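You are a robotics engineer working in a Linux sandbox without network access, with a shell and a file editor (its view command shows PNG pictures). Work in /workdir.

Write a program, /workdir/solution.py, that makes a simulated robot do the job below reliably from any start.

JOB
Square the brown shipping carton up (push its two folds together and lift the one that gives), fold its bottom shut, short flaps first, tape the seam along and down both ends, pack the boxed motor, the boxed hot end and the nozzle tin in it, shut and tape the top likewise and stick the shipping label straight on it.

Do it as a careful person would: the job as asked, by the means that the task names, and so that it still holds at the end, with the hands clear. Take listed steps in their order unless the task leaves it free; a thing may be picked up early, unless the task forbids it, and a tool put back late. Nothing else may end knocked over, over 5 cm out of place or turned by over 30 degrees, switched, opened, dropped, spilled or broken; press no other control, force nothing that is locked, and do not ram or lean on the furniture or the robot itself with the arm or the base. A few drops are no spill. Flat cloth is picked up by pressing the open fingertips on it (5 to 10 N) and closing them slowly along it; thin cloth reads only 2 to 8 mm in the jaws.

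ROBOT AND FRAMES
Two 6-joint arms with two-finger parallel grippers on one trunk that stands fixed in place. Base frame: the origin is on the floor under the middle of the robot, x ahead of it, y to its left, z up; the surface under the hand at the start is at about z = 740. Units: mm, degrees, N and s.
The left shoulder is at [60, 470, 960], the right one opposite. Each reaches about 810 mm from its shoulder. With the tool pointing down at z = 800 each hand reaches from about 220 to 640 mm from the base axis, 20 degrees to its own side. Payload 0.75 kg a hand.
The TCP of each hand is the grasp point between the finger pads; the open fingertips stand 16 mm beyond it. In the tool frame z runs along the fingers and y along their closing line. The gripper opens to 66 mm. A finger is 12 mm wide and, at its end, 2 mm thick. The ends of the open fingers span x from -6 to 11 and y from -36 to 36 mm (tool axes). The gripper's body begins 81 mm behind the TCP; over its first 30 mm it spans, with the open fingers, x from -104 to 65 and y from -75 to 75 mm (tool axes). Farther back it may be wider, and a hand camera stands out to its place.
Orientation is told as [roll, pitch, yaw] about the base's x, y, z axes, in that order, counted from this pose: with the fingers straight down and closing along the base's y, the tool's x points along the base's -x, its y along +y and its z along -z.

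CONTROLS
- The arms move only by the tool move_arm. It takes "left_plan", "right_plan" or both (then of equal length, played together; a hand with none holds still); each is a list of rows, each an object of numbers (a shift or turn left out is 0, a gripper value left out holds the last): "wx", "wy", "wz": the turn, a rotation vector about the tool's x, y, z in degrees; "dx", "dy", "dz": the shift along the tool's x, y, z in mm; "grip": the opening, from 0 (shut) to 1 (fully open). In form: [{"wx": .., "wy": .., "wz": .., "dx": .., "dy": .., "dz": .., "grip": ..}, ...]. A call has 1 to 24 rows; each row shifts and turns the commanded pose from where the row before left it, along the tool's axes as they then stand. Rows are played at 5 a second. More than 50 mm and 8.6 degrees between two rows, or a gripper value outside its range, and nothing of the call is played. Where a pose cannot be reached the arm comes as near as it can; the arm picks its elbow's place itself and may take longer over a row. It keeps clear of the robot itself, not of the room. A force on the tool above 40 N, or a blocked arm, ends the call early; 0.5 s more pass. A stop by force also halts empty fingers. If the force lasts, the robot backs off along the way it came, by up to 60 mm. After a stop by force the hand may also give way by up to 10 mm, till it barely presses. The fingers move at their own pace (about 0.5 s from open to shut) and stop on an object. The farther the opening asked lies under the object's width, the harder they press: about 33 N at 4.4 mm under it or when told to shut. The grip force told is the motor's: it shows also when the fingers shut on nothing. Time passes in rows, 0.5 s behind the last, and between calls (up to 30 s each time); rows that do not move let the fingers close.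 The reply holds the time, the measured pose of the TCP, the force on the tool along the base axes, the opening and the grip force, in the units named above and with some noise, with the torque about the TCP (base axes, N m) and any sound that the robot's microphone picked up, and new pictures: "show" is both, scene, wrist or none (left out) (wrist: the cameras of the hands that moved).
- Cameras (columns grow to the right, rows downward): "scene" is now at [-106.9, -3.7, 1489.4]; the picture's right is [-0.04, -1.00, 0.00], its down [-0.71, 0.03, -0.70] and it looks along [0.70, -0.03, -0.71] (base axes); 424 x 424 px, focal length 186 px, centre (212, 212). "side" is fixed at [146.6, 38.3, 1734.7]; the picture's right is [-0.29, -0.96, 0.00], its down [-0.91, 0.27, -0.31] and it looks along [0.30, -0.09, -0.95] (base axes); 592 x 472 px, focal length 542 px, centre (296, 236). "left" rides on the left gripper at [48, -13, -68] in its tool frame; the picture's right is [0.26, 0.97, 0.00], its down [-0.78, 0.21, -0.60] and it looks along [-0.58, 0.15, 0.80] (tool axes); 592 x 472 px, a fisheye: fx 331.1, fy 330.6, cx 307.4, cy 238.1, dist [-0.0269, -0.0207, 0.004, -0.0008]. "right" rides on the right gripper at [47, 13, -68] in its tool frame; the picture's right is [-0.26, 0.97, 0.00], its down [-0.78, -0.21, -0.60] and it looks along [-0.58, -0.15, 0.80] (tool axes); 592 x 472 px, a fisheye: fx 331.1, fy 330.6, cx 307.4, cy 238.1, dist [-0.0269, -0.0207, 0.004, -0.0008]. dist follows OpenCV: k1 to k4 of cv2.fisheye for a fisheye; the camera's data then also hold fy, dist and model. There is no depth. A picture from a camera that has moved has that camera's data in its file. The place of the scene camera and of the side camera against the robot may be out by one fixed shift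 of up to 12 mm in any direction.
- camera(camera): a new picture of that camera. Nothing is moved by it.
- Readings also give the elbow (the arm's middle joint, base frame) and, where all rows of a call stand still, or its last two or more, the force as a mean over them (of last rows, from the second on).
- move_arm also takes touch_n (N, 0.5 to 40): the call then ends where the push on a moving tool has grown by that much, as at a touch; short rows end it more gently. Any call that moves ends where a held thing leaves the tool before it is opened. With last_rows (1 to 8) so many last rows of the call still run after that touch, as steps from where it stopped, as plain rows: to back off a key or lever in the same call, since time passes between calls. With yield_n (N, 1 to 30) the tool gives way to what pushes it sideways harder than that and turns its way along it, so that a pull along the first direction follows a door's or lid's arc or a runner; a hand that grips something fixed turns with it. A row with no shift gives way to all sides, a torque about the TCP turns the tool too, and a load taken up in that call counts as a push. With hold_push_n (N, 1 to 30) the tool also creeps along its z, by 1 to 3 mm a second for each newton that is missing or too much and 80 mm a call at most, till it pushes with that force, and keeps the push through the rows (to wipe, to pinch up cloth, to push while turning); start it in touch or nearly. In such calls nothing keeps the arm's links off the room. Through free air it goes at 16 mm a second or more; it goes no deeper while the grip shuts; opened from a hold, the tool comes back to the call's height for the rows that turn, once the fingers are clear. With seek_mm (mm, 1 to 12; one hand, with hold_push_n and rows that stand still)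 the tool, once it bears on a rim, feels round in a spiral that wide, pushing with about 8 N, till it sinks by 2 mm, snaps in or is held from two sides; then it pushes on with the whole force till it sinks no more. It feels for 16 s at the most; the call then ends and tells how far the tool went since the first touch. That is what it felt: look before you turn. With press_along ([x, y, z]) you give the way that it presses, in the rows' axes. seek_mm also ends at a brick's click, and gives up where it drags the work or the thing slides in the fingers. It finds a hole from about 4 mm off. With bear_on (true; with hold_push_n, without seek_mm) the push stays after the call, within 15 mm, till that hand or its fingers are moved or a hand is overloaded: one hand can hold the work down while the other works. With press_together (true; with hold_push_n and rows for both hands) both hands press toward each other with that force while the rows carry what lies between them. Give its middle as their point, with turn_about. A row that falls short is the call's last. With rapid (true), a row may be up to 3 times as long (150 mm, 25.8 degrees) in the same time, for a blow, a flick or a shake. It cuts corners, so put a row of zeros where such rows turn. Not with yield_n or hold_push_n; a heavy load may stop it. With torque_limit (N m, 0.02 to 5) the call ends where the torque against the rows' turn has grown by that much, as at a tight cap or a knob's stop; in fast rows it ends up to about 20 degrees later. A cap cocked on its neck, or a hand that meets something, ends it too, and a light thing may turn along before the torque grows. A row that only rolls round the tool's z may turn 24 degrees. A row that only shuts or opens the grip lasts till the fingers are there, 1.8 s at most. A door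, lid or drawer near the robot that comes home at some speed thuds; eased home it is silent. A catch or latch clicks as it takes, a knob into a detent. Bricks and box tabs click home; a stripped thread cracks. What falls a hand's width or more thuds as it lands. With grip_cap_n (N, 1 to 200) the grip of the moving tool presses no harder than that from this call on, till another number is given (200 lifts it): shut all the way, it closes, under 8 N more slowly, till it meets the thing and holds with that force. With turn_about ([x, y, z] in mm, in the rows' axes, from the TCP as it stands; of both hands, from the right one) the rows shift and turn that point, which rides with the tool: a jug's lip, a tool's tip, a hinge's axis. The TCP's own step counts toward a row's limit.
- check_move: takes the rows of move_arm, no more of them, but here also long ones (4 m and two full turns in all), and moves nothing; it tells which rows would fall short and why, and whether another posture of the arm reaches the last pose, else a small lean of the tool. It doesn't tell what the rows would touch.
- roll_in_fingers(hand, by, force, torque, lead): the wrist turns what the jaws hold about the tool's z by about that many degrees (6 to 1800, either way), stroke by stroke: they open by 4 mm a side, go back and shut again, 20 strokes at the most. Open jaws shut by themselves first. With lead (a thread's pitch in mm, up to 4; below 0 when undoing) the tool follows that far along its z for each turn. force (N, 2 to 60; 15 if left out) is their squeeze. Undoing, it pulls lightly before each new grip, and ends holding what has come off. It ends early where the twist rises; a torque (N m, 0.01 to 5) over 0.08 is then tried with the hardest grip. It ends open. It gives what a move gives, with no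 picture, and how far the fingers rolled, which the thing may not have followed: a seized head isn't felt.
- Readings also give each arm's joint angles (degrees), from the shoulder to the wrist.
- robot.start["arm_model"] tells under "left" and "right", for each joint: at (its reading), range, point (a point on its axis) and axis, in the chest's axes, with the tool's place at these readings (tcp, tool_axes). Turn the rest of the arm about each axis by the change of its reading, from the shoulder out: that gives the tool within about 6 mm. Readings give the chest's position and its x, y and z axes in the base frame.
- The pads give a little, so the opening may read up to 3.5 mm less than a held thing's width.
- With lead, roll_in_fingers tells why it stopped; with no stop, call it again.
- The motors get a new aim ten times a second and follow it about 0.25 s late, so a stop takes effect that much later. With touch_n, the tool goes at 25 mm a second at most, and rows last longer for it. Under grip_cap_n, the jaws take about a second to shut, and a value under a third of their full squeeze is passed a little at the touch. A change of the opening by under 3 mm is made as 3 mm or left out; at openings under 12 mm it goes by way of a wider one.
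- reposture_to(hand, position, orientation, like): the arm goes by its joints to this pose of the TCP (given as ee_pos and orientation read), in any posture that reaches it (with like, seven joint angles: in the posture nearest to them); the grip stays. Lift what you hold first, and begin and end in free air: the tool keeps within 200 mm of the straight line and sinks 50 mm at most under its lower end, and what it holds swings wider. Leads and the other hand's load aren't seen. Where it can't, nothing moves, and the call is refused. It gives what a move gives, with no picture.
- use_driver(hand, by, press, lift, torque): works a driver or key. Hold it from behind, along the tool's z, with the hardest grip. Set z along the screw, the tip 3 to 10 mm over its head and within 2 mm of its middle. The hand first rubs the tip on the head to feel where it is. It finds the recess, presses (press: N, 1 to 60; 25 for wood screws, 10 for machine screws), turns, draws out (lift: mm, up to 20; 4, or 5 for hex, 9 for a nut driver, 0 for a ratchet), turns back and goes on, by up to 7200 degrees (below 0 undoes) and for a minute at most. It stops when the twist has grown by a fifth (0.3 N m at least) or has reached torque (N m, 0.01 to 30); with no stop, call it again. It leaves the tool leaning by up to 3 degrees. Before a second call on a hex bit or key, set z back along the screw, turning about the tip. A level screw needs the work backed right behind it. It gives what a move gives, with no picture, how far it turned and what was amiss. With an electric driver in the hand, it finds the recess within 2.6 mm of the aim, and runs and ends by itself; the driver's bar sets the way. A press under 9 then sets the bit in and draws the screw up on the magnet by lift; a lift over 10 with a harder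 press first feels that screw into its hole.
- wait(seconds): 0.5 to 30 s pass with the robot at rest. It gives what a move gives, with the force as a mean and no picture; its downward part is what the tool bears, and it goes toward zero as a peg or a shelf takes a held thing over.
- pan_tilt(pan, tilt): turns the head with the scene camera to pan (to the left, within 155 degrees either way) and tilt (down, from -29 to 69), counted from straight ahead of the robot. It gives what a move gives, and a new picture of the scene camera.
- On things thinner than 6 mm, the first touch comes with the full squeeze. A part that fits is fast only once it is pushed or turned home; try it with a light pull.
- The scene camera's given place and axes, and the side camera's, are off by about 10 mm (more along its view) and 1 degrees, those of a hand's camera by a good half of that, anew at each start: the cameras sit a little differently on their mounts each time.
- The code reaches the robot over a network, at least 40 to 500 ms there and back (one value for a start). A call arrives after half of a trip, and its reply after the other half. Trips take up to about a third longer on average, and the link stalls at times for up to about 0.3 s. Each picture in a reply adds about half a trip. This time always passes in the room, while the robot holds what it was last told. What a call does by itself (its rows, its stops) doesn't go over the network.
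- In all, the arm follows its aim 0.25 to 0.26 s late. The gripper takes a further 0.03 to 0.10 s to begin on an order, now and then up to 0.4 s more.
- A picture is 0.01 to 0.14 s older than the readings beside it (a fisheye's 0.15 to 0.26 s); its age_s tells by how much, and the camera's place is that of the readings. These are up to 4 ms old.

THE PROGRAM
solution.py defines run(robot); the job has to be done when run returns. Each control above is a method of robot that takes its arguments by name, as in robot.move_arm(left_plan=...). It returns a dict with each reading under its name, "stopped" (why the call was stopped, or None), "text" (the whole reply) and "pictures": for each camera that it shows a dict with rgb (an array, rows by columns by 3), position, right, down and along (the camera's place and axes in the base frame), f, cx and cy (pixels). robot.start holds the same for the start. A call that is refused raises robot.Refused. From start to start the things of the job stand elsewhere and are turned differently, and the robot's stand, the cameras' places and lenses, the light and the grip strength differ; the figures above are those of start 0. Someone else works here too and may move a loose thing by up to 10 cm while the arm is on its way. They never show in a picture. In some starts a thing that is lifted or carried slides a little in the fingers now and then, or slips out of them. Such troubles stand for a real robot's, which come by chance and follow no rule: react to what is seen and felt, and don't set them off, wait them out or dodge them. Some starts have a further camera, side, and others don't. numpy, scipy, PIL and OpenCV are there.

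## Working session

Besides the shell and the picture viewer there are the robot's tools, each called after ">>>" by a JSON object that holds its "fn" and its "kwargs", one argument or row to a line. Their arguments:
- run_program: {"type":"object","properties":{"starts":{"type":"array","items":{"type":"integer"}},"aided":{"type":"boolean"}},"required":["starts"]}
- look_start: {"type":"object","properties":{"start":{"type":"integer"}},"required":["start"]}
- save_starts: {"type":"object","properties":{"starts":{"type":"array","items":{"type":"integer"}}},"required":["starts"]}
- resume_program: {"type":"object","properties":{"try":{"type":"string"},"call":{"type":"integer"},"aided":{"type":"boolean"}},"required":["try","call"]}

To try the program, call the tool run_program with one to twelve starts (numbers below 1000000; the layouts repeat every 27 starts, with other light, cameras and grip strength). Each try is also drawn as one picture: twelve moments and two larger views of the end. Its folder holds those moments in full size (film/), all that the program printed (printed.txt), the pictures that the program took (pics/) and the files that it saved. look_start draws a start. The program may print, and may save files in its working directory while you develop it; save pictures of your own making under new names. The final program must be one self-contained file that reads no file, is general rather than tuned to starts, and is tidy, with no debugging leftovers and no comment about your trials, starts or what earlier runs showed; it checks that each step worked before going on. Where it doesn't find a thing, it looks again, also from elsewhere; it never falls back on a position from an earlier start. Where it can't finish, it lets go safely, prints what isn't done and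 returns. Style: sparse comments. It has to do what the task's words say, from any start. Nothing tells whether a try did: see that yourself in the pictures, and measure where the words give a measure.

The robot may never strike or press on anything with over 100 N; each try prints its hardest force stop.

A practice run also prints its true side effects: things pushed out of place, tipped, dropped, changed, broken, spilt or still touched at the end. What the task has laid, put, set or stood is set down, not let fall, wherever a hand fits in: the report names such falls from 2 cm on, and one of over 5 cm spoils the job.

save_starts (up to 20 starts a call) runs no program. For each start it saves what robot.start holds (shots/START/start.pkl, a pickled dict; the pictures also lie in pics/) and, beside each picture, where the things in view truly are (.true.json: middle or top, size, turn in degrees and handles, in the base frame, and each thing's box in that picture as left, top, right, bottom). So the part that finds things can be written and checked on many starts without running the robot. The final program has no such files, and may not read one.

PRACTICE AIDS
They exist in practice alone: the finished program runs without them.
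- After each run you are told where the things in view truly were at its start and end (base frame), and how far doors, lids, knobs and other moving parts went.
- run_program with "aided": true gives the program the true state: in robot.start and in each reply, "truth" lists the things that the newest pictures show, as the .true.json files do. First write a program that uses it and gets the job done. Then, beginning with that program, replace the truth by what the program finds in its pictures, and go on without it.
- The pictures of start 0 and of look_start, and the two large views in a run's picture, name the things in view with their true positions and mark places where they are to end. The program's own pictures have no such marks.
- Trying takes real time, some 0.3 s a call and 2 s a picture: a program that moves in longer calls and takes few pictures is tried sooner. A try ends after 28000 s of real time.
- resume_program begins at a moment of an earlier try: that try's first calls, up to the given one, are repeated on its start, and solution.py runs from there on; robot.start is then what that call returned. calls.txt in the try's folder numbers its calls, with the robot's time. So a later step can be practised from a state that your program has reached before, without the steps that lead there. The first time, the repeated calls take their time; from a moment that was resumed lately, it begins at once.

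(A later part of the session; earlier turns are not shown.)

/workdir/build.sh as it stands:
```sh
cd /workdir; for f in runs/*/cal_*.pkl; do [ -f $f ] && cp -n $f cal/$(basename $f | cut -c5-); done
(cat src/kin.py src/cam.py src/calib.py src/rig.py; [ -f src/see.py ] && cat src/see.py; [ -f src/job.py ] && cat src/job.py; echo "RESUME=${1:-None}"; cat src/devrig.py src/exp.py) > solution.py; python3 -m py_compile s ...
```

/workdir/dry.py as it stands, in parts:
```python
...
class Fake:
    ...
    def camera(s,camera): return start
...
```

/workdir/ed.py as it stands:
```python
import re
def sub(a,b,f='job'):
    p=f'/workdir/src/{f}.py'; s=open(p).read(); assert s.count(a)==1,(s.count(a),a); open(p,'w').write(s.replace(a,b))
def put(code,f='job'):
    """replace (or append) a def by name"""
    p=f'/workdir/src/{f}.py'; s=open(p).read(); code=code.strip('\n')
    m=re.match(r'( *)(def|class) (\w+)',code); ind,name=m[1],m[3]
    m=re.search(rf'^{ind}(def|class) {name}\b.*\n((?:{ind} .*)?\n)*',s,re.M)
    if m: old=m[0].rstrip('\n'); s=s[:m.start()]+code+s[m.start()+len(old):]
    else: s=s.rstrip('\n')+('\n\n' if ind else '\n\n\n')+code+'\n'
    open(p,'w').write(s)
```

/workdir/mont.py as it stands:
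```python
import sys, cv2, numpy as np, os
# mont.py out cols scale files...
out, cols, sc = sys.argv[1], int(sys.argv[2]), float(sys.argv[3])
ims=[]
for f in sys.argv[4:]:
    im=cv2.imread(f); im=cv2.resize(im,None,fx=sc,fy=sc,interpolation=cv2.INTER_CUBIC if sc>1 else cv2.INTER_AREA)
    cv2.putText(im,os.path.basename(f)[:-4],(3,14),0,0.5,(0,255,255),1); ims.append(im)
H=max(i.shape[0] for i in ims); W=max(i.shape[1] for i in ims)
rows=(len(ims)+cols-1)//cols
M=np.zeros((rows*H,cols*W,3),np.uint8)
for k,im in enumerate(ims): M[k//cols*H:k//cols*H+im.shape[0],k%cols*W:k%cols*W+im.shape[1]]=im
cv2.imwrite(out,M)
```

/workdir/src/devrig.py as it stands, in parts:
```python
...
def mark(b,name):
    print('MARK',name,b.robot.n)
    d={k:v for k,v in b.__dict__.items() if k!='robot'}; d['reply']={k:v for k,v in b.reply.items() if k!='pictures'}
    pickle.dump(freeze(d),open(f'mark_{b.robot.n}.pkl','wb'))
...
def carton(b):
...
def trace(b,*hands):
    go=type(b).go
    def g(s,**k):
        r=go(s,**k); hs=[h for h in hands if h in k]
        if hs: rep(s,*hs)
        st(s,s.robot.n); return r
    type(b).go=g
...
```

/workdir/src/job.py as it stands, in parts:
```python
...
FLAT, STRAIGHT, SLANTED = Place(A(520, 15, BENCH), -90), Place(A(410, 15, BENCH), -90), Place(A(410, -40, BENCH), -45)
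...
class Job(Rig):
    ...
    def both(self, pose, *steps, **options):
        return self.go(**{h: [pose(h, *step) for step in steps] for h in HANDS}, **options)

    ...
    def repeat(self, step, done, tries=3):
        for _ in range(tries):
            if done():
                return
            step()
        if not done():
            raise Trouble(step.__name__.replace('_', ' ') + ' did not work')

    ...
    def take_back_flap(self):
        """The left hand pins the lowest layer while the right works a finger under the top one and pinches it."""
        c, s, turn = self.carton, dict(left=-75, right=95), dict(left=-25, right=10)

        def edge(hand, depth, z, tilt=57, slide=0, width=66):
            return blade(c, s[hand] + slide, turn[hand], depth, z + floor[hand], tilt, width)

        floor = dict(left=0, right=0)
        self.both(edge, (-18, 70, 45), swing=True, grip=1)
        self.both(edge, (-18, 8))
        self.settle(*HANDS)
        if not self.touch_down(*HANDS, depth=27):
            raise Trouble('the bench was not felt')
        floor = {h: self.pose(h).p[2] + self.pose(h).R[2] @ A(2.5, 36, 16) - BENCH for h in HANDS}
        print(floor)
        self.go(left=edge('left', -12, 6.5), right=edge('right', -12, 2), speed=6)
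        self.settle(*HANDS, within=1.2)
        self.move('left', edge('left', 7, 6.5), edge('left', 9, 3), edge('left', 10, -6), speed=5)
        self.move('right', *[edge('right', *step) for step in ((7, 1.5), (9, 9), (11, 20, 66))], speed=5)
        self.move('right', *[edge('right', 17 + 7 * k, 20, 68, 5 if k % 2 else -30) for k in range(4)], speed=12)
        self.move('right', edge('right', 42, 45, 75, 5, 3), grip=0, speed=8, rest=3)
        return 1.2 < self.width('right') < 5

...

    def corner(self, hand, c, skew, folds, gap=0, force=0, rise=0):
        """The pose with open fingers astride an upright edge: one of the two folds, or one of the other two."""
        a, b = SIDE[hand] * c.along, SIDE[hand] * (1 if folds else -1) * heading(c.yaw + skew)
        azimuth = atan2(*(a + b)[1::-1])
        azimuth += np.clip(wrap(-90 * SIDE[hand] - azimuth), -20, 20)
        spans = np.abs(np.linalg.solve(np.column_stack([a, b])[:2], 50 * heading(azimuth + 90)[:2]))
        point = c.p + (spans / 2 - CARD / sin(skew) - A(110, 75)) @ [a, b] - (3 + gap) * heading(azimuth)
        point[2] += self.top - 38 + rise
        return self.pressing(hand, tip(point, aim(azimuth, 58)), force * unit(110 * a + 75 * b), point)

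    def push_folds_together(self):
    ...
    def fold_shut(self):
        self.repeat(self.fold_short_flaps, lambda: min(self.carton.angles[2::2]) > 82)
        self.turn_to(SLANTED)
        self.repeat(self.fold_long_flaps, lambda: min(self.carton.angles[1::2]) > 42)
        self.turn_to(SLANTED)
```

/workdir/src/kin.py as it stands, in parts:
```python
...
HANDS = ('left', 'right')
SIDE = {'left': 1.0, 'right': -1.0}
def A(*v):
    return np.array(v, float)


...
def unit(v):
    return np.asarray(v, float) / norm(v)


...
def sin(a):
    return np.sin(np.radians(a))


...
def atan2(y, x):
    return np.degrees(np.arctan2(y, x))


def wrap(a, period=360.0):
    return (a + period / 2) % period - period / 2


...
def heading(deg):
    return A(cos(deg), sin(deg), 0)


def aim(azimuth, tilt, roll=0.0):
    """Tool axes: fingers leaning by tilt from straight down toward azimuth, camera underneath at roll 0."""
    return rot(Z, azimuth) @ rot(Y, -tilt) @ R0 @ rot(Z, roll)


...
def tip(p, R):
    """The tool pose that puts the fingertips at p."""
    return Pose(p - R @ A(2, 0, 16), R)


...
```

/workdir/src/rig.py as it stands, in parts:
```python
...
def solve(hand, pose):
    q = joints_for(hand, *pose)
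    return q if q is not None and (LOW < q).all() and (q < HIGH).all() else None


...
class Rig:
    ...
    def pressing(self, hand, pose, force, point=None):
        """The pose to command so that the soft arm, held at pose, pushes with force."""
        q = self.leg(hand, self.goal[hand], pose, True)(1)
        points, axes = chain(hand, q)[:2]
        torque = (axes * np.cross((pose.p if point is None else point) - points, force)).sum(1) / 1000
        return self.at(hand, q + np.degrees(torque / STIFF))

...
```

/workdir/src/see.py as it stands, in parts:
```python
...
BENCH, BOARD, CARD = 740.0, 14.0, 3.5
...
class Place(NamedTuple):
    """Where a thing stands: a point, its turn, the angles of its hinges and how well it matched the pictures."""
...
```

```bash
cd /workdir && cat src/kin.py src/cam.py src/see.py
```

```text
import itertools
import time
from typing import NamedTuple

import cv2
import numpy as np
from scipy.optimize import least_squares
from scipy.spatial.distance import cdist
from scipy.spatial.transform import Rotation as Rot

X, Y, Z = np.eye(3)
R0 = np.diag([-1.0, 1.0, -1.0])
HANDS = ('left', 'right')
SIDE = {'left': 1.0, 'right': -1.0}


def A(*v):
    return np.array(v, float)


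def norm(v):
    return float(np.linalg.norm(v))


def unit(v):
    return np.asarray(v, float) / norm(v)


def units(v):
    return v / np.linalg.norm(v, axis=-1, keepdims=True)


def sin(a):
    return np.sin(np.radians(a))


def cos(a):
    return np.cos(np.radians(a))


def atan2(y, x):
    return np.degrees(np.arctan2(y, x))


def wrap(a, period=360.0):
    return (a + period / 2) % period - period / 2


def rot(axis, deg):
    return Rot.from_rotvec(unit(axis) * np.radians(deg)).as_matrix()


def rotvec(R):
    return np.degrees(Rot.from_matrix(R).as_rotvec())


def turned(w):
    return Rot.from_rotvec(np.radians(w)).as_matrix()


def frame(z, x):
    z = unit(z)
    x = unit(x - z * (x @ z))
    return np.column_stack([x, np.cross(z, x), z])


def heading(deg):
    return A(cos(deg), sin(deg), 0)


def aim(azimuth, tilt, roll=0.0):
    """Tool axes: fingers leaning by tilt from straight down toward azimuth, camera underneath at roll 0."""
    return rot(Z, azimuth) @ rot(Y, -tilt) @ R0 @ rot(Z, roll)


class Pose(NamedTuple):
    p: np.ndarray
    R: np.ndarray

    def __add__(self, shift):
        return Pose(self.p + shift, self.R)

    def __sub__(self, shift):
        return Pose(self.p - shift, self.R)

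    def about(self, centre, W):
        return Pose(centre + W @ (self.p - centre), W @ self.R)


def tip(p, R):
    """The tool pose that puts the fingertips at p."""
    return Pose(p - R @ A(2, 0, 16), R)


def joints_for(hand, p, R, flip=False):
    """The six joint angles for a tool pose, or None out of reach."""
    s = SIDE[hand]
    w = p - 199.7 * R[:, 2] - A(60, 470 * s, 960)
    d = norm(w)
    if not 60 < d < 605:
        return None
    az = atan2(w[1], w[0])
    q2 = atan2(norm(w[:2]), w[2]) - np.degrees(np.arccos((305.85 ** 2 + d * d - 9e4) / (611.7 * d))) - 11.23
    q3 = 191.23 - np.degrees(np.arccos((305.85 ** 2 + 9e4 - d * d) / (600 * 305.85)))
    M = (rot(Z, az) @ rot(Y, q2 + q3)).T @ R
    k = -1.0 if flip else 1.0
    q5 = k * np.degrees(np.arccos(np.clip(M[2, 2], -1, 1)))
    q4 = atan2(k * M[1, 2], k * M[0, 2])
    q6 = atan2(k * M[2, 1], -k * M[2, 0])
    return A(-s * az, q2, q3, -s * q4, q5, -s * q6)


def chain(hand, q):
    """Points and axes of the six joints, then the tool's place and axes."""
    s = SIDE[hand]
    R = rot(Z, -s * q[0])
    shoulder, across = A(60, 470 * s, 960), R[:, 1]
    R = R @ rot(Y, q[1])
    elbow = shoulder + R @ A(59.55, 0, 300)
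    R = R @ rot(Y, q[2])
    fore = R[:, 2]
    wrist = elbow + 300 * fore
    R = R @ rot(Z, -s * q[3])
    pitch = R[:, 1]
    R = R @ rot(Y, q[4]) @ rot(Z, -s * q[5])
    points = np.array([shoulder, shoulder, elbow, wrist, wrist, wrist])
    axes = np.array([-s * Z, across, across, -s * fore, pitch, -s * R[:, 2]])
    return points, axes, wrist + 199.7 * R[:, 2], R


class View:
    """A picture with its lens and its place."""

    def __init__(self, pic, position=None, axes=None, mask=None):
        self.pic = pic
        self.rgb = np.asarray(pic['rgb'])
        self.p = np.array(pic['position'], float) if position is None else position
        self.R = frame(pic['along'], np.array(pic['right'], float)) if axes is None else axes
        self.f = A(pic['f'], pic.get('fy', pic['f']))
        self.c = A(pic['cx'], pic['cy']) - 0.5
        self.dist = pic.get('dist')
        self.mask = np.full(self.rgb.shape[:2], 255, np.uint8) if mask is None else mask

    def bend(self, t):
        k, s = self.dist, t * t
        return t * (1 + s * (k[0] + s * (k[1] + s * (k[2] + s * k[3]))))

    def lens(self, q):
        if self.dist is None:
            return q[..., :2] / np.maximum(q[..., 2:], 1e-3) * self.f + self.c
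        r = np.hypot(q[..., 0], q[..., 1]) + 1e-9
        return q[..., :2] * (self.bend(np.minimum(np.arctan2(r, q[..., 2]), 1.5)) / r)[..., None] * self.f + self.c

    def unlens(self, px):
        n = (np.asarray(px, float) - self.c) / self.f
        r = np.hypot(n[..., 0], n[..., 1]) + 1e-9
        t = np.arctan(r)
        if self.dist is not None:
            for _ in range(15):
                t = t + r - self.bend(t)
        return np.concatenate([n * (np.sin(t) / r)[..., None], np.cos(t)[..., None]], -1)

    def project(self, P):
        return self.lens((np.asarray(P, float) - self.p) @ self.R)

    def on_level(self, px, z):
        d = self.unlens(px) @ self.R.T
        return self.p + d * (z - self.p[2]) / d[..., 2:]

    def sample(self, P, image=None):
        px = self.project(P).astype(np.float32)
        return cv2.remap(self.rgb if image is None else image, px[..., 0], px[..., 1], cv2.INTER_LINEAR)


# ---------------------------------------------------------------- finding things

BENCH, BOARD, CARD = 740.0, 14.0, 3.5
HANDLE, ROLLER = A(48, 0, 43), A(234, -33.5, 43)


class Place(NamedTuple):
    """Where a thing stands: a point, its turn, the angles of its hinges and how well it matched the pictures."""
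    p: np.ndarray
    yaw: float
    angles: tuple = ()
    match: float = 0.0

    @property
    def along(self):
        return heading(self.yaw)

    @property
    def across(self):
        return heading(self.yaw + 90)

    def at(self, s, t, z=0.0):
        return self.p + s * self.along + t * self.across + z * Z

    def near(self, other, mm, degrees):
        return norm((self.p - other.p)[:2]) < mm and abs(wrap(self.yaw - other.yaw)) < degrees


def vantage(hand, target, far, tilt):
    """A pose from which the hand's camera sees the target past the fingers."""
    azimuth = atan2(target[1] - 470 * SIDE[hand], target[0] - 60)
    R = aim(azimuth, tilt)
    return Pose(target - far * aim(azimuth, tilt + 21)[:, 2] - R @ A(47, -13 * SIDE[hand], -68), R)


class Edges:
    """A picture's edges, sorted by direction."""

    def __init__(self, view):
        self.view, self.maps = view, {}
        light = np.log(view.rgb.astype(np.float32) + 15)
        grey = light.mean(2, keepdims=True)
        image = cv2.GaussianBlur(grey, (0, 0), 0.9)[..., None] + 2 * cv2.GaussianBlur(light - grey, (0, 0), 1.5)
        gx, gy = (cv2.Sobel(image, cv2.CV_32F, *order) / 8 for order in ((1, 0), (0, 1)))
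        xx, xy, yy = (gx * gx).mean(2), (gx * gy).mean(2), (gy * gy).mean(2)
        angle, power = 0.5 * np.arctan2(2 * xy, xx - yy), np.hypot(2 * xy, xx - yy)
        rows, cols = np.indices(power.shape, dtype=np.float32)
        strength = power / (power + 2 * np.median(power[view.mask > 0]) + 3e-5)
        for k in (-1, 1):
            strength *= power >= cv2.remap(power, cols + k * np.cos(angle), rows + k * np.sin(angle), cv2.INTER_LINEAR)
        self.sorted = [strength * np.exp(-(wrap(np.degrees(angle) + 90 - 15 * k, 180) / 18) ** 2) for k in range(12)]
        self.clear = cv2.erode(view.mask, np.ones((7, 7)), borderValue=0) > 0

    def support(self, P, T, slack):
        """How well edges through the points P along T agree with the picture; 0 where it can't tell."""
        px = self.view.project(P)
        d = self.view.project(P + T) - px
        blur = int(slack * self.view.f[0] / norm(P.reshape(-1, 3).mean(0) - self.view.p))
        if blur not in self.maps:
            disc = cv2.getStructuringElement(cv2.MORPH_ELLIPSE, (2 * (blur // 2) + 1,) * 2)
            sigma = 0.9 + 0.5 * blur
            maps = [cv2.GaussianBlur(cv2.dilate(m, disc), (0, 0), sigma) * max(1, 2.5 * sigma / len(disc)) for m in self.sorted]
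            self.maps[blur] = (np.minimum(maps, 1) - 0.2) * self.clear
        maps = self.maps[blur]
        k = np.rint(atan2(d[..., 1], d[..., 0]) / 15).astype(int) % 12
        (u, c), (v, r) = (np.modf(np.clip(px[..., i], 0, maps.shape[2 - i] - 2)) for i in (0, 1))
        c, r = c.astype(int), r.astype(int)
        return ((maps[k, r, c] * (1 - u) + maps[k, r, c + 1] * u) * (1 - v)
                + (maps[k, r + 1, c] * (1 - u) + maps[k, r + 1, c + 1] * u) * v)


class Shape:
    """Points on the edges of blocks (a corner and three sides each) and of level rings (middle and radius)."""

    def __init__(self, blocks=(), rings=(), spacing=6):
        self.blocks, P, T = np.array(blocks).reshape(-1, 4, 3), [], []
        for corner, *sides in self.blocks:
            for k, side in enumerate(sides):
                n = int(norm(side) / spacing + 0.3)
                starts = corner + np.array([0 * side, sides[k - 1], sides[k - 2], sides[k - 1] + sides[k - 2]])
                P.append((starts + (np.arange(n)[:, None, None] + 0.5) / max(n, 1) * side).reshape(-1, 3))
                T.append(np.tile(unit(side), (4 * n, 1)))
        for middle, radius in rings:
            spokes = np.array([heading(a) for a in np.arange(0, 360, 40 * spacing / radius)])
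            P.append(middle + radius * spokes)
            T.append(np.cross(Z, spokes))
        self.P, self.T = np.vstack(P), np.vstack(T)

    def seen_from(self, eye):
        inverse, pad = np.linalg.inv(self.blocks[:, 1:]), 0.05 / np.linalg.norm(self.blocks[:, None, 1:], axis=-1)
        u, d = (self.P - self.blocks[:, :1]) @ inverse, (eye - self.P) @ inverse + 1e-9
        t0, t1 = (pad - u) / d, (1 - pad - u) / d
        free = ~(np.maximum(np.minimum(t0, t1).max(-1), 0) < np.maximum(t0, t1).min(-1)).any(0)
        return self.P[free], self.T[free]


def cuboid(length, width, low, high, middle=0.0):
    return A(middle - length / 2, -width / 2, low), length * X, width * Y, (high - low) * Z


def tube(skew, upper, lower):
    """The carton about its middle, with the flaps' angles at either end in the order front, right, back, left."""
    slant, corner, blocks = heading(skew), -110 * X - 75 * heading(skew), []
    for k, (way, length, half) in enumerate(((X, 220, 50.5), (slant, 150, 47), (-X, 220, 50.5), (-slant, 150, 47))):
        out = np.cross(way, Z)
        blocks.append((corner - half * Z, length * way, CARD * out, 2 * half * Z))
        for up, f in ((Z, upper[k]), (-Z, lower[k])):
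            blocks.append((corner + half * up + 2 * way, (length - 4) * way, CARD * (out * cos(f) + up * sin(f)),
                           74.5 * (up * cos(f) - out * sin(f))))
        corner = corner + length * way
    return np.array(blocks)


def raised(blocks, z):
    return Shape(blocks + np.array([z * Z, 0 * Z, 0 * Z, 0 * Z]), spacing=14)


def lying(skew, far=0.0):
    return raised(tube(skew, [0] * 4, [far] * 4) @ rot(X, 90).T, CARD + 75 * sin(skew))


def upside_down(skew, *flaps):
    return raised(tube(skew, flaps, [0] * 4), 125.5)


def upright(skew, *flaps):
    return raised(tube(skew, flaps, [90] * 4), 54)


def agreement(pictures, shape, about, places):
    """The pictures' support for the shape at each of the places (x, y, z, yaw), and the number of points judged."""
    total, count = np.zeros(len(places)), 0
    turns = Rot.from_euler('z', places[:, 3:], degrees=True).as_matrix().transpose(0, 2, 1)
    for edges, slack in pictures:
        P, T = shape.seen_from((edges.view.p - about[:3]) @ rot(Z, about[3]))
        step = 1 + len(P) * len(places) // 600000
        votes = edges.support(P[::step] @ turns + places[:, None, :3], T[::step] @ turns, slack)
        total, count = total + step * votes.sum(1), count + step * np.count_nonzero(votes[0])
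    return total, count


def locate(views, model, guess, mm, degrees, hinges=(), rise=0):
    """Fits the model to the pictures within mm and degrees of the guess; hinges gives the range of each angle."""
    edges = [Edges(view) for view in views]

    def grid(x, step, n, m):
        spin = min(degrees / m, step * 57 / size)
        axes = [np.arange(-k, k + 1) * d for k, d in ((n, step), (n, step), (int(rise > 0 and n < 3), step), (m * (degrees > 0), spin))]
        return x + np.stack(np.meshgrid(*axes, indexing='ij'), -1).reshape(-1, 4)

    def refine(x, angles, steps):
        for step in steps:
            pictures, places = [(e, step) for e in edges], grid(x, step, 2, 2)
            x = places[agreement(pictures, model(*angles), x, places)[0].argmax()]
            for k, (low, high) in enumerate(hinges):
                fine = step * (1.3 if k else 0.6)
                tries = np.arange(low, high + 0.1, fine) if step > 2 else np.unique(np.clip(angles[k] + fine * np.arange(-2, 3), low, high))
                places = x[None] if k else grid(x, step, 1, 1)
                scores = np.array([agreement(pictures, model(*angles[:k], a, *angles[k + 1:]), x, places)[0] for a in tries])
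                i, j = np.unravel_index(scores.argmax(), scores.shape)
                x, angles = places[j], (*angles[:k], float(tries[i]), *angles[k + 1:])
        score, count = agreement([(e, 1) for e in edges], model(*angles), x, x[None])
        return score[0], count, x, angles

    shape, x = model(*guess.angles), np.append(guess.p, guess.yaw)
    size = np.linalg.norm(shape.P[:, :2], axis=1).mean()
    places = grid(x, 7, max(3, int(mm / 7)), max(1, int(degrees * size / 400)))
    scores, found = agreement([(e, 7) for e in edges], shape, x, places)[0], []
    for _ in range(5):
        best = places[scores.argmax()]
        scores[np.linalg.norm((places - best) * A(1, 1, 1, size / 57), axis=1) < 15] = -np.inf
        found.append(refine(best, guess.angles, (3, 1.5)))
    score, count, x, angles = refine(*max(found, key=lambda f: f[0])[2:], (2.5, 1.2, 0.6, 0.3))
    return Place(x[:3], x[3], angles, score / max(count, 0.25 * len(shape.P)) + 0.2)


def gun_shape():
    return Shape([cuboid(137, 21, 28, 58, 2)], [(A(130.5, 26.5, 67), 54), (A(130.5, 26.5, 67), 37.5), (ROLLER + 25.5 * Z, 11.5)])


def held_gun_shape():
    """The gun about the place of the grip, with the jaws' closing line as z."""
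    shape, W = gun_shape(), rot(X, -90).T
    shape.blocks[:, 0] -= HANDLE
    shape.blocks, shape.P, shape.T = shape.blocks @ W, (shape.P - HANDLE) @ W, shape.T @ W
    return shape


def label_shape():
    return Shape([cuboid(114, 76, -0.3, 0.2)])


class Good(NamedTuple):
    name: str
    size: tuple
    colour: tuple
    lean: float
    spot: tuple

    def shape(self):
        length, width, height = self.size
        return Shape([cuboid(length, width, 0, height)]) if length > width else Shape(rings=[(height * Z, width / 2)])


def patch(middle, along, across, step=2):
    """A grid of points about the middle, reaching as far as the two vectors either way."""
    a, b = (np.linspace(-1, 1, int(2 * norm(v) / step) + 1) for v in (along, across))
    return middle + a[:, None, None] * along + b[:, None] * across


def spot_good(views, good, middle, reach):
    """Finds one of the goods by its colour, then by its edges."""
    P = patch(middle + good.size[2] * Z, reach * X, reach * Y)
    light = np.log(views[0].sample(P).astype(np.float32) + 15)
    seen = views[0].sample(P, views[0].mask) > 250
    like = cv2.blur((light - np.median(light[seen], axis=0)) @ A(*good.colour) * seen, (21, 21))
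    like = cv2.GaussianBlur(like, (0, 0), 4)
    best = P[np.unravel_index(like.argmax(), like.shape)] - good.size[2] * Z
    found = locate(views, good.shape, Place(best, -80), 28, 90 * (good.size[0] > good.size[1]))
    return found if like.max() > 0.15 else found._replace(match=0)
```

>>> {"fn": "run_program", "kwargs": {
  "starts": [0],
  "aided": true
}}

```text
start 0: the program crashed; ended at 129 s after 72 calls; force stops 0; side effects: none; picture: runs/077_start0/film.png
truly, at the start (base frame, mm): brown shipping carton middle [442.0, 99.0, 742.0], turned -83.0 degrees; boxed motor middle [524.0, 314.0, 775.0], turned -95.0 degrees; brown shipping carton inside top [398.0, 94.0, 818.0], turned -83.0 degrees; boxed hot end middle [433.0, 330.0, 769.0], turned -104.0 degrees; nozzle tin middle [344.0, 342.0, 766.0], turned -100.0 degrees; shipping label middle [396.0, -428.0, 829.0], turned -93.0 degrees; brown shipping carton back bottom flap middle [373.0, -61.0, 751.0], turned to 0.0 degrees (shut 90.0, open 0.0); brown shipping carton back wall middle [461.0, -50.0, 751.0], turned to 178.0 degrees (shut 90.0, open 0.0); brown shipping carton front bottom flap middle [354.0, 88.0, 742.0], turned to 0.0 degrees (shut 90.0, open 0.0); brown shipping carton left bottom flap middle [354.0, 123.0, 748.0], turned to 0.0 degrees (shut 90.0, open 0.0); brown shipping carton back top flap middle [550.0, -38.0, 751.0], turned to 0.0 degrees (shut 90.0, open 0.0); red tape gun middle [466.0, -283.0, 783.0], turned -1.0 degrees; order board middle [435.0, 330.0, 747.0], turned -100.0 degrees; brown shipping carton left wall middle [438.0, 134.0, 748.0], turned to 2.0 degrees (shut 90.0, open 0.0); brown shipping carton front top flap middle [531.0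, 110.0, 742.0], turned to 0.0 degrees (shut 90.0, open 0.0); brown shipping carton left top flap middle [522.0, 145.0, 748.0], turned to 0.0 degrees (shut 90.0, open 0.0)
truly, at the end (base frame, mm): brown shipping carton middle [373.0, 63.0, 866.0], turned -87.0 degrees; boxed motor middle [524.0, 314.0, 775.0], turned -95.0 degrees; brown shipping carton inside top [450.0, 67.0, 911.0], turned -87.0 degrees; boxed hot end middle [433.0, 330.0, 769.0], turned -104.0 degrees; nozzle tin middle [344.0, 342.0, 766.0], turned -100.0 degrees; shipping label middle [396.0, -428.0, 829.0], turned -93.0 degrees; brown shipping carton front bottom flap middle [373.0, 63.0, 955.0], turned to -0.1 degrees (shut 90.0, open 0.0); brown shipping carton left bottom flap middle [428.0, 126.0, 951.0], turned to 0.3 degrees (shut 90.0, open 0.0); brown shipping carton right bottom flap middle [436.0, -96.0, 951.0], turned to -0.1 degrees (shut 90.0, open 0.0); brown shipping carton left wall middle [428.0, 126.0, 866.0], turned to 47.2 degrees (shut 90.0, open 0.0); brown shipping carton back bottom flap middle [491.0, -33.0, 955.0], turned to 0.5 degrees (shut 90.0, open 0.0); brown shipping carton right wall middle [436.0, -96.0, 866.0], turned to 47.2 degrees (shut 90.0, open 0.0); brown shipping carton back wall middle [492.0, -33.0, 866.0], turned to 132.8 degrees (shut 90.0, open 0.0); brown shipping carton front top flap middle [373.0, 63.0, 778.0], turned to 0.1 degrees (shut 90.0, open 0.0); brown shipping carton left top flap middle [429.0, 127.0, 782.0], turned to -1.3 degrees (shut 90.0, open 0.0); brown shipping carton right top flap middle [436.0, -97.0, 782.0], turned to -1.4 degrees (shut 90.0, open 0.0)
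truly, parts that move: brown shipping carton back bottom flap turns from 90 (shut) to 0 (open) degrees: 0 at the start, -11.9 to 0.9 on the way, 0.5 at the end; brown shipping carton back wall turns from 90 (shut) to 0 (open) degrees: 178 at the start, 90.2 to 178 on the way, 132.8 at the end; brown shipping carton front bottom flap turns from 90 (shut) to 0 (open) degrees: 0 at the start, -4.9 to 0.1 on the way, -0.1 at the end; brown shipping carton left bottom flap turns from 90 (shut) to 0 (open) degrees: 0 at the start, 0 to 0.3 on the way, 0.3 at the end; brown shipping carton back top flap turns from 90 (shut) to 0 (open) degrees: 0 at the start, -0.2 to 0 on the way, -0 at the end; brown shipping carton left wall turns from 90 (shut) to 0 (open) degrees: 2 at the start, 2 to 89.8 on the way, 47.2 at the end; brown shipping carton front top flap turns from 90 (shut) to 0 (open) degrees: 0 at the start, -1.8 to 1.3 on the way, 0.1 at the end; brown shipping carton left top flap turns from 90 (shut) to 0 (open) degrees: 0 at the start, -1.3 to 0 on the way, -1.3 at the end
6] l-88/-0 hz-0.16
 T 42  a=90 c[546 -73 822] l-89/2 hz-0.00
 T 43  a=57 c[537 -26 830] l-89/1 hz-0.04
 T 44  a=57 c[537 -26 830] l-89/1 hz-0.04
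 T 46  a=48 c[366 -16 894] l-88/1 hz-1.00
 T 47  a=47 c[367 -15 868] l-88/1 hz-1.00
 T 49  a=46 c[366 -17 866] l-87/0 hz-1.00
 T 50  a=46 c[366 -17 866] l-87/0 hz-1.00
 T 51  a=46 c[366 -17 866] l-87/0 hz-1.00
#54 SEE upside_ [364 -14 740] -86 [44 0 0 0 0] m0.33 T   a=46 c[366 -17 866] l-87/0 hz-1.00
MARK stood 54
 T 55  a=46 c[366 -17 866] l-87/-0 hz-1.00
 T 56  a=46 c[366 -17 866] l-87/-0 hz-1.00
 T 57 ft=-2 a=48 c[417 19 871] l-75/3 hz-1.00
STOP 58 stopped in row 7 (right hand): the arm was blocked; the commanded pose is n
 T 58  a=51 c[435 10 866] l-85/0 hz-1.00
STOP 59 stopped in row 7 (right hand): the arm was blocked; the commanded pose is n
 T 59  a=50 c[446 9 866] l-88/-0 hz-1.00
 T 60  a=47 c[432 15 866] l-87/0 hz-1.00
 T 61  a=47 c[432 15 866] l-87/0 hz-1.00
#64 SEE upside_ [445 60 740] -86 [80 0 0 0 0] m0.20 T   a=47 c[432 15 866] l-87/0 hz-1.00
 T 65  a=47 c[432 15 866] l-87/0 hz-1.00
#68 SEE upside_ [447 61 740] -87 [82 0 0 0 0] m0.19 T   a=47 c[432 15 866] l-87/0 hz-1.00
 T 69  a=47 c[432 15 866] l-87/0 hz-1.00
#72 SEE upside_ [414 -11 740] -86 [73 0 0 0 0] m0.17 T   a=47 c[432 15 866] l-87/0 hz-1.00
MARK end 72
Traceback (most recent call last):
  File "solution.py", line 1005, in run
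    try: exp(b)
         ~~~^^^
  File "solution.py", line 1012, in exp
    b.repeat(b.push_folds_together,lambda:b.carton.angles[0]>72,2); mark(b,'square')
    ~~~~~~~~^^^^^^^^^^^^^^^^^^^^^^^^^^^^^^^^^^^^^^^^^^^^^^^^^^^^^^
  File "solution.py", line 738, in repeat
    step()
    ~~~~^^
  File "solution.py", line 847, in push_folds_together
    self.watch((40, 105))
    ~~~~~~~~~~^^^^^^^^^^^
  File "solution.py", line 728, in watch
    self.carton = self.find('carton', HANDS, middle, 390, 20, lambda views, k: locate(
                  ~~~~~~~~~^^^^^^^^^^^^^^^^^^^^^^^^^^^^^^^^^^^^^^^^^^^^^^^^^^^^^^^^^^^
  File "solution.py", line 724, in find
    raise Trouble(f'the {what} was not found')
<run_path>.Trouble: the carton was not found
```

```bash
cd /workdir && cat runs/077_start0/printed.txt | head -40; cat runs/077_start0/calls.txt | sed -n 54,62p | cut -c1-400; cat last.sh
```

```text
#7 SEE lying [449 30 749] -82 [2] m0.34 T   a=2 c[452 25 746] l-83/0 hz0.00
#16 SEE lying [517 17 740] -90 [2] m0.34 T   a=2 c[520 11 746] l-91/-0 hz0.00
MARK flat 16
 T 18  a=2 c[520 11 746] l-91/0 hz0.00
 T 19  a=2 c[520 11 746] l-91/0 hz0.00
 T 23  a=2 c[520 11 746] l-91/0 hz0.00
 T 24  a=2 c[520 11 746] l-91/0 hz0.00
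 T 25  a=2 c[520 11 746] l-91/0 hz0.00
 T 26  a=2 c[520 11 746] l-91/0 hz0.00
 T 27  a=2 c[520 11 746] l-91/0 hz0.00
 T 28  a=2 c[520 11 746] l-91/0 hz0.00
{'left': np.float64(-5.701143140212366), 'right': np.float64(-4.85668484254802)}
 T 29  a=2 c[520 11 746] l-91/0 hz0.00
 T 33  a=2 c[528 6 746] l-93/-0 hz-0.00
 T 34 bb=-2 a=7 c[530 7 753] l-92/-0 hz-0.00
 T 35 bb=-3 a=7 c[534 10 753] l-90/0 hz-0.01
 T 36 bb=-12 fb=-5 a=12 c[537 14 761] l-88/0 hz-0.03
True 2.6
MARK pinched 36
 T 37 bb=-4 a=2 c[535 15 766] l-88/-0 hz-0.17
 T 40 bb=-5 a=2 c[535 14 766] l-88/-0 hz-0.16
 T 41 bb=-5 a=2 c[535 14 766] l-88/-0 hz-0.16
 T 42  a=90 c[546 -73 822] l-89/2 hz-0.00
 T 43  a=57 c[537 -26 830] l-89/1 hz-0.04
 T 44  a=57 c[537 -26 830] l-89/1 hz-0.04
 T 46  a=48 c[366 -16 894] l-88/1 hz-1.00
 T 47  a=47 c[367 -15 868] l-88/1 hz-1.00
 T 49  a=46 c[366 -17 866] l-87/0 hz-1.00
 T 50  a=46 c[366 -17 866] l-87/0 hz-1.00
 T 51  a=46 c[366 -17 866] l-87/0 hz-1.00
#54 SEE upside_ [364 -14 740] -86 [44 0 0 0 0] m0.33 T   a=46 c[366 -17 866] l-87/0 hz-1.00
MARK stood 54
 T 55  a=46 c[366 -17 866] l-87/-0 hz-1.00
 T 56  a=46 c[366 -17 866] l-87/-0 hz-1.00
 T 57 ft=-2 a=48 c[417 19 871] l-75/3 hz-1.00
STOP 58 stopped in row 7 (right hand): the arm was blocked; the commanded pose is n
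 T 58  a=51 c[435 10 866] l-85/0 hz-1.00
STOP 59 stopped in row 7 (right hand): the arm was blocked; the commanded pose is n
 T 59  a=50 c[446 9 866] l-88/-0 hz-1.00
 T 60  a=47 c[432 15 866] l-87/0 hz-1.00
54 94.5 s camera
55 102.4 s move_arm
56 103.8 s move_arm
57 106.6 s move_arm
58 108.6 s move_arm
59 110.5 s move_arm
60 112.1 s move_arm
61 115.7 s move_arm
62 115.7 s camera
D=$(ls -d /workdir/runs/* | tail -1); echo $D; sed 's/\.0\b//g' $D/printed.txt | grep -v '^ *$' | cut -c1-${W:-150} | tail -${N:-70}; python3 /workdir/mont.py /workdir/v/a.jpg ${C:-3} ${S:-1} $(ls $D/pics/*.png | grep -v 000_ | tail -${P:-9})
```

View /workdir/runs/077_start0/film.png

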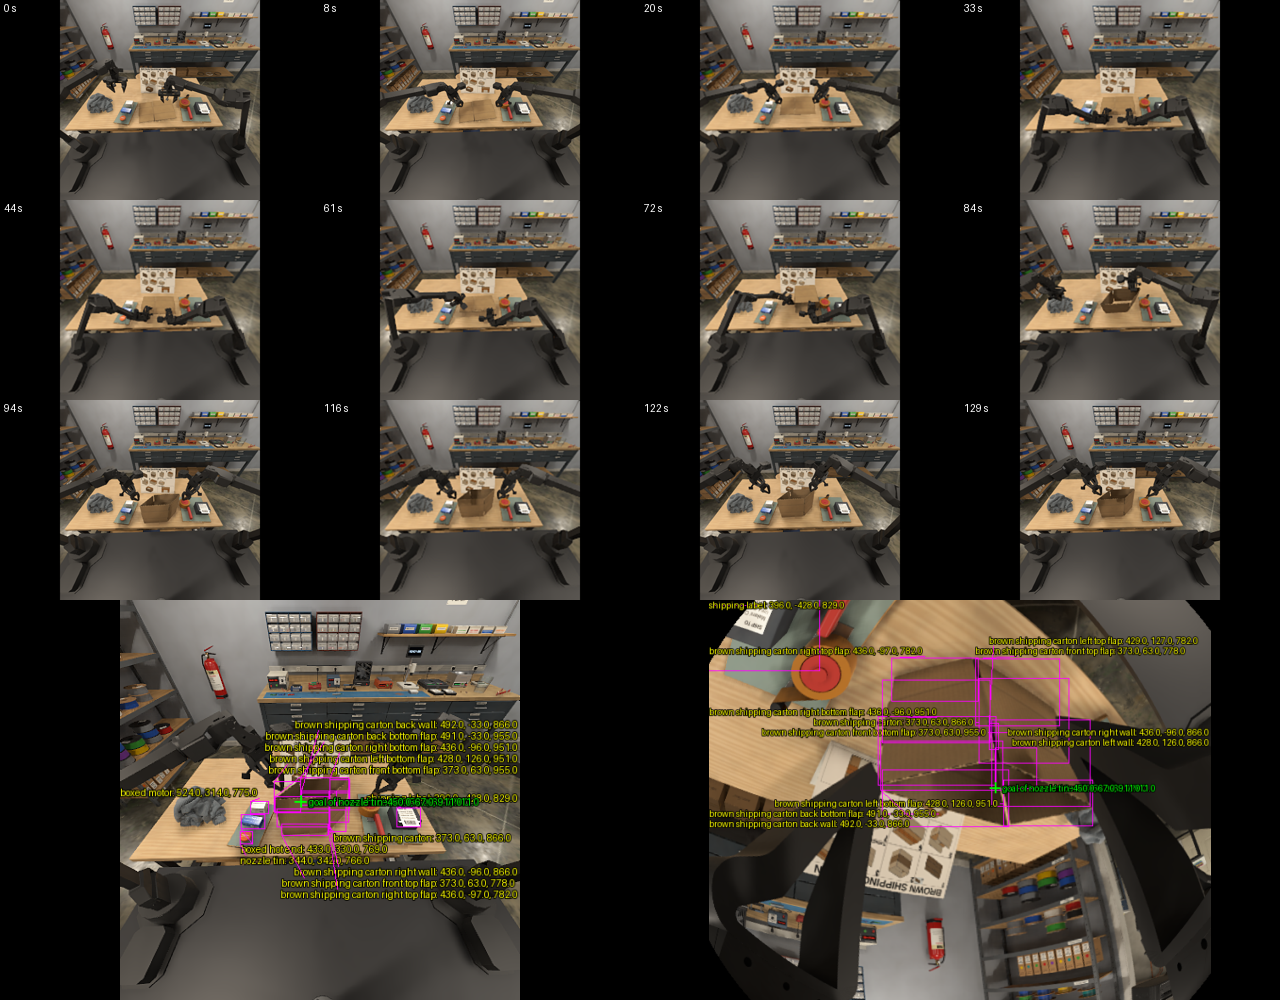

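```bash
cd /workdir
cat > src/exp.py <<'E'
def snap(b,*cams):
    for c in cams or ('side',): b.robot.camera(camera=c)
def exp(b):
    trace(b,*HANDS)
    self=b
    c, skew = self.carton, self.carton.angles[0]
    def at(a, *more):
        return (Place(STRAIGHT.p, -54 - a / 2), a, True, *more)
    self.both(self.corner, (c, skew, True, 55, 0, 130), swing=True, grip=0.76)
    self.both(self.corner, (c, skew, True, 55)); snap(b)
    self.both(self.corner, (c, skew, True, 0, 1), speed=14); snap(b,'side','left','right')
    self.both(self.corner, at(skew + 10, 0, 2), speed=14); snap(b,'side','right')
E
sh build.sh "('077_start0',54)"
```

```text
(no output)
```

>>> {"fn": "resume_program", "kwargs": {
  "try": "077_start0",
  "call": 54,
  "aided": true
}}

```text
start 0: the program ran to its end; ended at 103 s after 10 calls; force stops 0; side effects: carton is still touched; carton right is still touched; carton back is still touched; carton left is still touched; picture: runs/078_start0/film.png
truly, at the start (base frame, mm): brown shipping carton middle [442.0, 99.0, 742.0], turned -83.0 degrees; boxed motor middle [524.0, 314.0, 775.0], turned -95.0 degrees; brown shipping carton inside top [398.0, 94.0, 818.0], turned -83.0 degrees; boxed hot end middle [433.0, 330.0, 769.0], turned -104.0 degrees; nozzle tin middle [344.0, 342.0, 766.0], turned -100.0 degrees; shipping label middle [396.0, -428.0, 829.0], turned -93.0 degrees; brown shipping carton back bottom flap middle [373.0, -61.0, 751.0], turned to 0.0 degrees (shut 90.0, open 0.0); brown shipping carton back wall middle [461.0, -50.0, 751.0], turned to 178.0 degrees (shut 90.0, open 0.0); brown shipping carton front bottom flap middle [354.0, 88.0, 742.0], turned to 0.0 degrees (shut 90.0, open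 0.0); brown shipping carton left bottom flap middle [354.0, 123.0, 748.0], turned to 0.0 degrees (shut 90.0, open 0.0); brown shipping carton back top flap middle [550.0, -38.0, 751.0], turned to 0.0 degrees (shut 90.0, open 0.0); red tape gun middle [466.0, -283.0, 783.0], turned -1.0 degrees; order board middle [435.0, 330.0, 747.0], turned -100.0 degrees; brown shipping carton left wall middle [438.0, 134.0, 748.0], turned to 2.0 degrees (shut 90.0, open 0.0); brown shipping carton front top flap middle [531.0, 110.0, 742.0], turned to 0.0 degrees (shut 90.0, open 0.0); brown shipping carton left top flap middle [522.0, 145.0, 748.0], turned to 0.0 degrees (shut 90.0, open 0.0)
truly, at the end (base frame, mm): brown shipping carton middle [348.0, 53.0, 871.0], turned -76.0 degrees; boxed motor middle [524.0, 314.0, 775.0], turned -95.0 degrees; brown shipping carton inside top [424.0, 74.0, 913.0], turned -76.0 degrees; boxed hot end middle [433.0, 330.0, 769.0], turned -104.0 degrees; nozzle tin middle [344.0, 342.0, 766.0], turned -100.0 degrees; shipping label middle [396.0, -428.0, 829.0], turned -93.0 degrees; brown shipping carton left wall middle [390.0, 127.0, 866.0], turned to 48.2 degrees (shut 90.0, open 0.0); brown shipping carton left bottom flap middle [392.0, 131.0, 951.0], turned to 0.3 degrees (shut 90.0, open 0.0); brown shipping carton right wall middle [443.0, -89.0, 876.0], turned to 48.2 degrees (shut 90.0, open 0.0); brown shipping carton right bottom flap middle [445.0, -85.0, 961.0], turned to -0.0 degrees (shut 90.0, open 0.0); brown shipping carton front bottom flap middle [351.0, 57.0, 960.0], turned to -0.1 degrees (shut 90.0, open 0.0); brown shipping carton left top flap middle [388.0, 123.0, 781.0], turned to -1.3 degrees (shut 90.0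, open 0.0); brown shipping carton right top flap middle [441.0, -94.0, 791.0], turned to -0.7 degrees (shut 90.0, open 0.0); brown shipping carton back wall middle [485.0, -15.0, 871.0], turned to 131.9 degrees (shut 90.0, open 0.0); brown shipping carton back bottom flap middle [487.0, -11.0, 960.0], turned to 0.5 degrees (shut 90.0, open 0.0); brown shipping carton front top flap middle [345.0, 48.0, 782.0], turned to -2.0 degrees (shut 90.0, open 0.0)
truly, parts that move: brown shipping carton back bottom flap turns from 90 (shut) to 0 (open) degrees: 0 at the start, -11.9 to 0.9 on the way, 0.5 at the end; brown shipping carton back wall turns from 90 (shut) to 0 (open) degrees: 178 at the start, 90.2 to 178 on the way, 131.9 at the end; brown shipping carton front bottom flap turns from 90 (shut) to 0 (open) degrees: 0 at the start, -4.9 to 0.1 on the way, -0.1 at the end; brown shipping carton left bottom flap turns from 90 (shut) to 0 (open) degrees: 0 at the start, 0 to 0.3 on the way, 0.3 at the end; brown shipping carton back top flap turns from 90 (shut) to 0 (open) degrees: 0 at the start, -0.2 to 0 on the way, -0 at the end; brown shipping carton left wall turns from 90 (shut) to 0 (open) degrees: 2 at the start, 2 to 89.8 on the way, 48.2 at the end; brown shipping carton front top flap turns from 90 (shut) to 0 (open) degrees: 0 at the start, -2 to 1.3 on the way, -2 at the end; brown shipping carton left top flap turns from 90 (shut) to 0 (open) degrees: 0 at the start, -1.3 to 0 on the way, -1.3 at the end
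#55 l at[315 176 1018] e[-1 2 -4][1 0 -0] F[8 -3 -0] q[28 -11 127 68 49 -97] w49.9
#55 r at[411 -203 1020] e[1 -1 -2][-0 0 -0] F[0 -0 3] q[15 9 103 62 71 -104] w49.9
 T 55  a=46 c[366 -17 866] l-87/-0 hz-1.00
#56 l at[315 176 893] e[-2 2 1][-0 0 -0] F[2 -0 3] q[28 7 138 97 45 -137] w49.9
#56 r at[410 -202 890] e[0 -1 -2][0 0 0] F[2 -0 2] q[15 22 112 71 63 -127] w49.9
 T 56  a=46 c[366 -17 866] l-87/-0 hz-1.00
#58 l at[331 131 891] e[9 12 -1][-0 1 2] F[-10 19 8] q[35 11 131 101 40 -134] w51.9
#58 r at[424 -169 889] e[23 -25 -3][-1 1 -5] F[-4 -14 2] q[20 24 109 75 57 -122] w50.5
 T 58  a=50 c[380 -4 866] l-86/0 hz-1.00
#62 l at[346 146 891] e[-2 4 -2][-0 1 1] F[3 3 0] q[34 10 134 110 36 -137] w51.3
#62 r at[489 -136 890] e[26 -31 -2][-1 0 -5] F[-6 -11 2] q[20 39 80 64 69 -112] w50.2
 T 62 ft=-2 a=48 c[416 18 871] l-76/2 hz-1.00
MARK end 64
```

```bash
cd /workdir && N=0 C=3 P=6 sh last.sh
```

```text
/workdir/runs/078_start0
```

View /workdir/v/a.jpg

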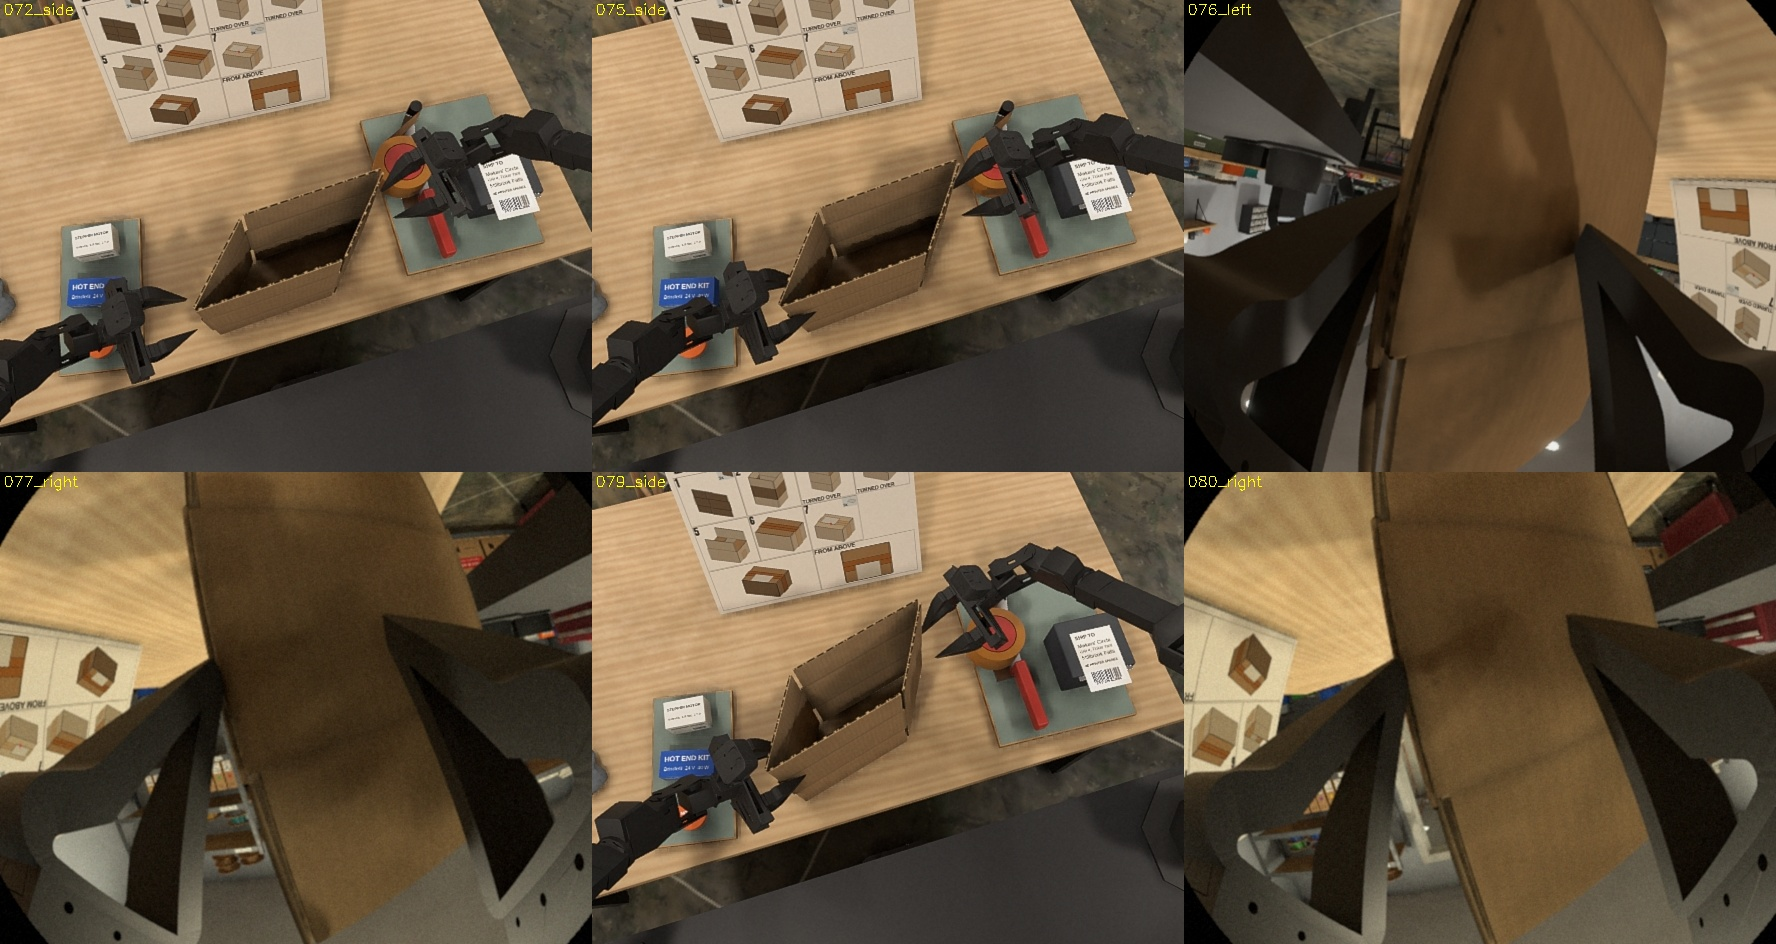

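```bash
cd /workdir && cat > /tmp/e.py <<'E'
from ed import *
put('''    def corner(self, hand, c, skew, folds, gap=0, force=0, rise=0):
        """The pose with open fingers astride an upright edge: one of the two folds, or one of the other two."""
        a, b = SIDE[hand] * c.along, SIDE[hand] * (1 if folds else -1) * heading(c.yaw + skew)
        azimuth, play = atan2(*(a + b)[1::-1]), min(20, 22 - 20 * (a @ b))
        azimuth += np.clip(wrap(-90 * SIDE[hand] - azimuth), -play, play)
        spans = np.abs(np.linalg.solve(np.column_stack([a, b])[:2], 46 * heading(azimuth + 90)[:2]))
        point = c.p + (spans / 2 - CARD / sin(skew) - A(110, 75)) @ [a, b] - (3 + gap) * unit(a + b)
        point[2] += self.top - 38 + rise
        return self.pressing(hand, tip(point, aim(azimuth, 58)), force * unit(110 * a + 75 * b), point)
''')
import re
s=open('src/job.py').read().replace('grip=0.76','grip=0.7').replace("        print(floor)\n","")
open('src/job.py','w').write(s)
E
PYTHONPATH=. python3 /tmp/e.py
cat >> src/devrig.py <<'E'
def snap(b,*cams):
    for c in cams or ('side',): b.robot.camera(camera=c)
E
cat > src/exp.py <<'E'
def exp(b):
    trace(b,*HANDS)
    b.repeat(b.push_folds_together,lambda:b.carton.angles[0]>72,1); mark(b,'square')
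    b.fold_shut()
E
sh build.sh "('077_start0',54)"; cat dry.py | head -60
```

```text
import sys, os, pickle, numpy as np, traceback
os.makedirs('/tmp/dry',exist_ok=True); os.chdir('/tmp/dry'); sys.path.insert(0,'/workdir')
import solution as S
start=pickle.load(open('/workdir/shots/0/start.pkl','rb'))
class Fake:
    Refused=Exception; start=start
    def camera(s,camera): return start
    def wait(s,**k): return start
    def reposture_to(s,**k): return start
def play(self,paths,grip=None,show=None,**o):
    who=[f'{f.name}:{f.lineno}' for f in traceback.extract_stack() if f.name not in('go','both','move','play','grip','park','g')][-1]
    for h,qs in paths.items():
        bad=[]
        for q in qs:
            pts=S.chain(h,q)[0]; w=pts[3]
            if (w[0]<230 and w[2]<861) or q[2]<28 or abs(q[4])<12 or np.abs(q-self.goal[h]).max()>25 or max(abs(q[3]),abs(q[5]))>162 or q[1]>65: bad.append((S.fmt(w),S.fmt(q)))
            self.goal[h]=q
        if bad: print('WARN',who,h,len(bad),*bad[len(bad)//2])
        self.reply=dict(self.reply); self.reply[h+'_joint angles']=np.insert(q-self.zero[h],2,0)
        if len(sys.argv)>1 and sys.argv[1] in who: print(who,h,S.fmt(self.aimed(h).p),S.fmt(q))
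    return True
S.locate=lambda v,m,g,*a,**k:g._replace(match=1)
S.Rig.touch_down=lambda *a,**k:True
S.Rig.play=play; S.Rig.settle=S.st=S.rep=S.mark=S.trace=lambda *a,**k:None
if os.path.exists('/workdir/dry_extra.py'): exec(open('/workdir/dry_extra.py').read())
S.run(Fake()); print('dry ok')
```

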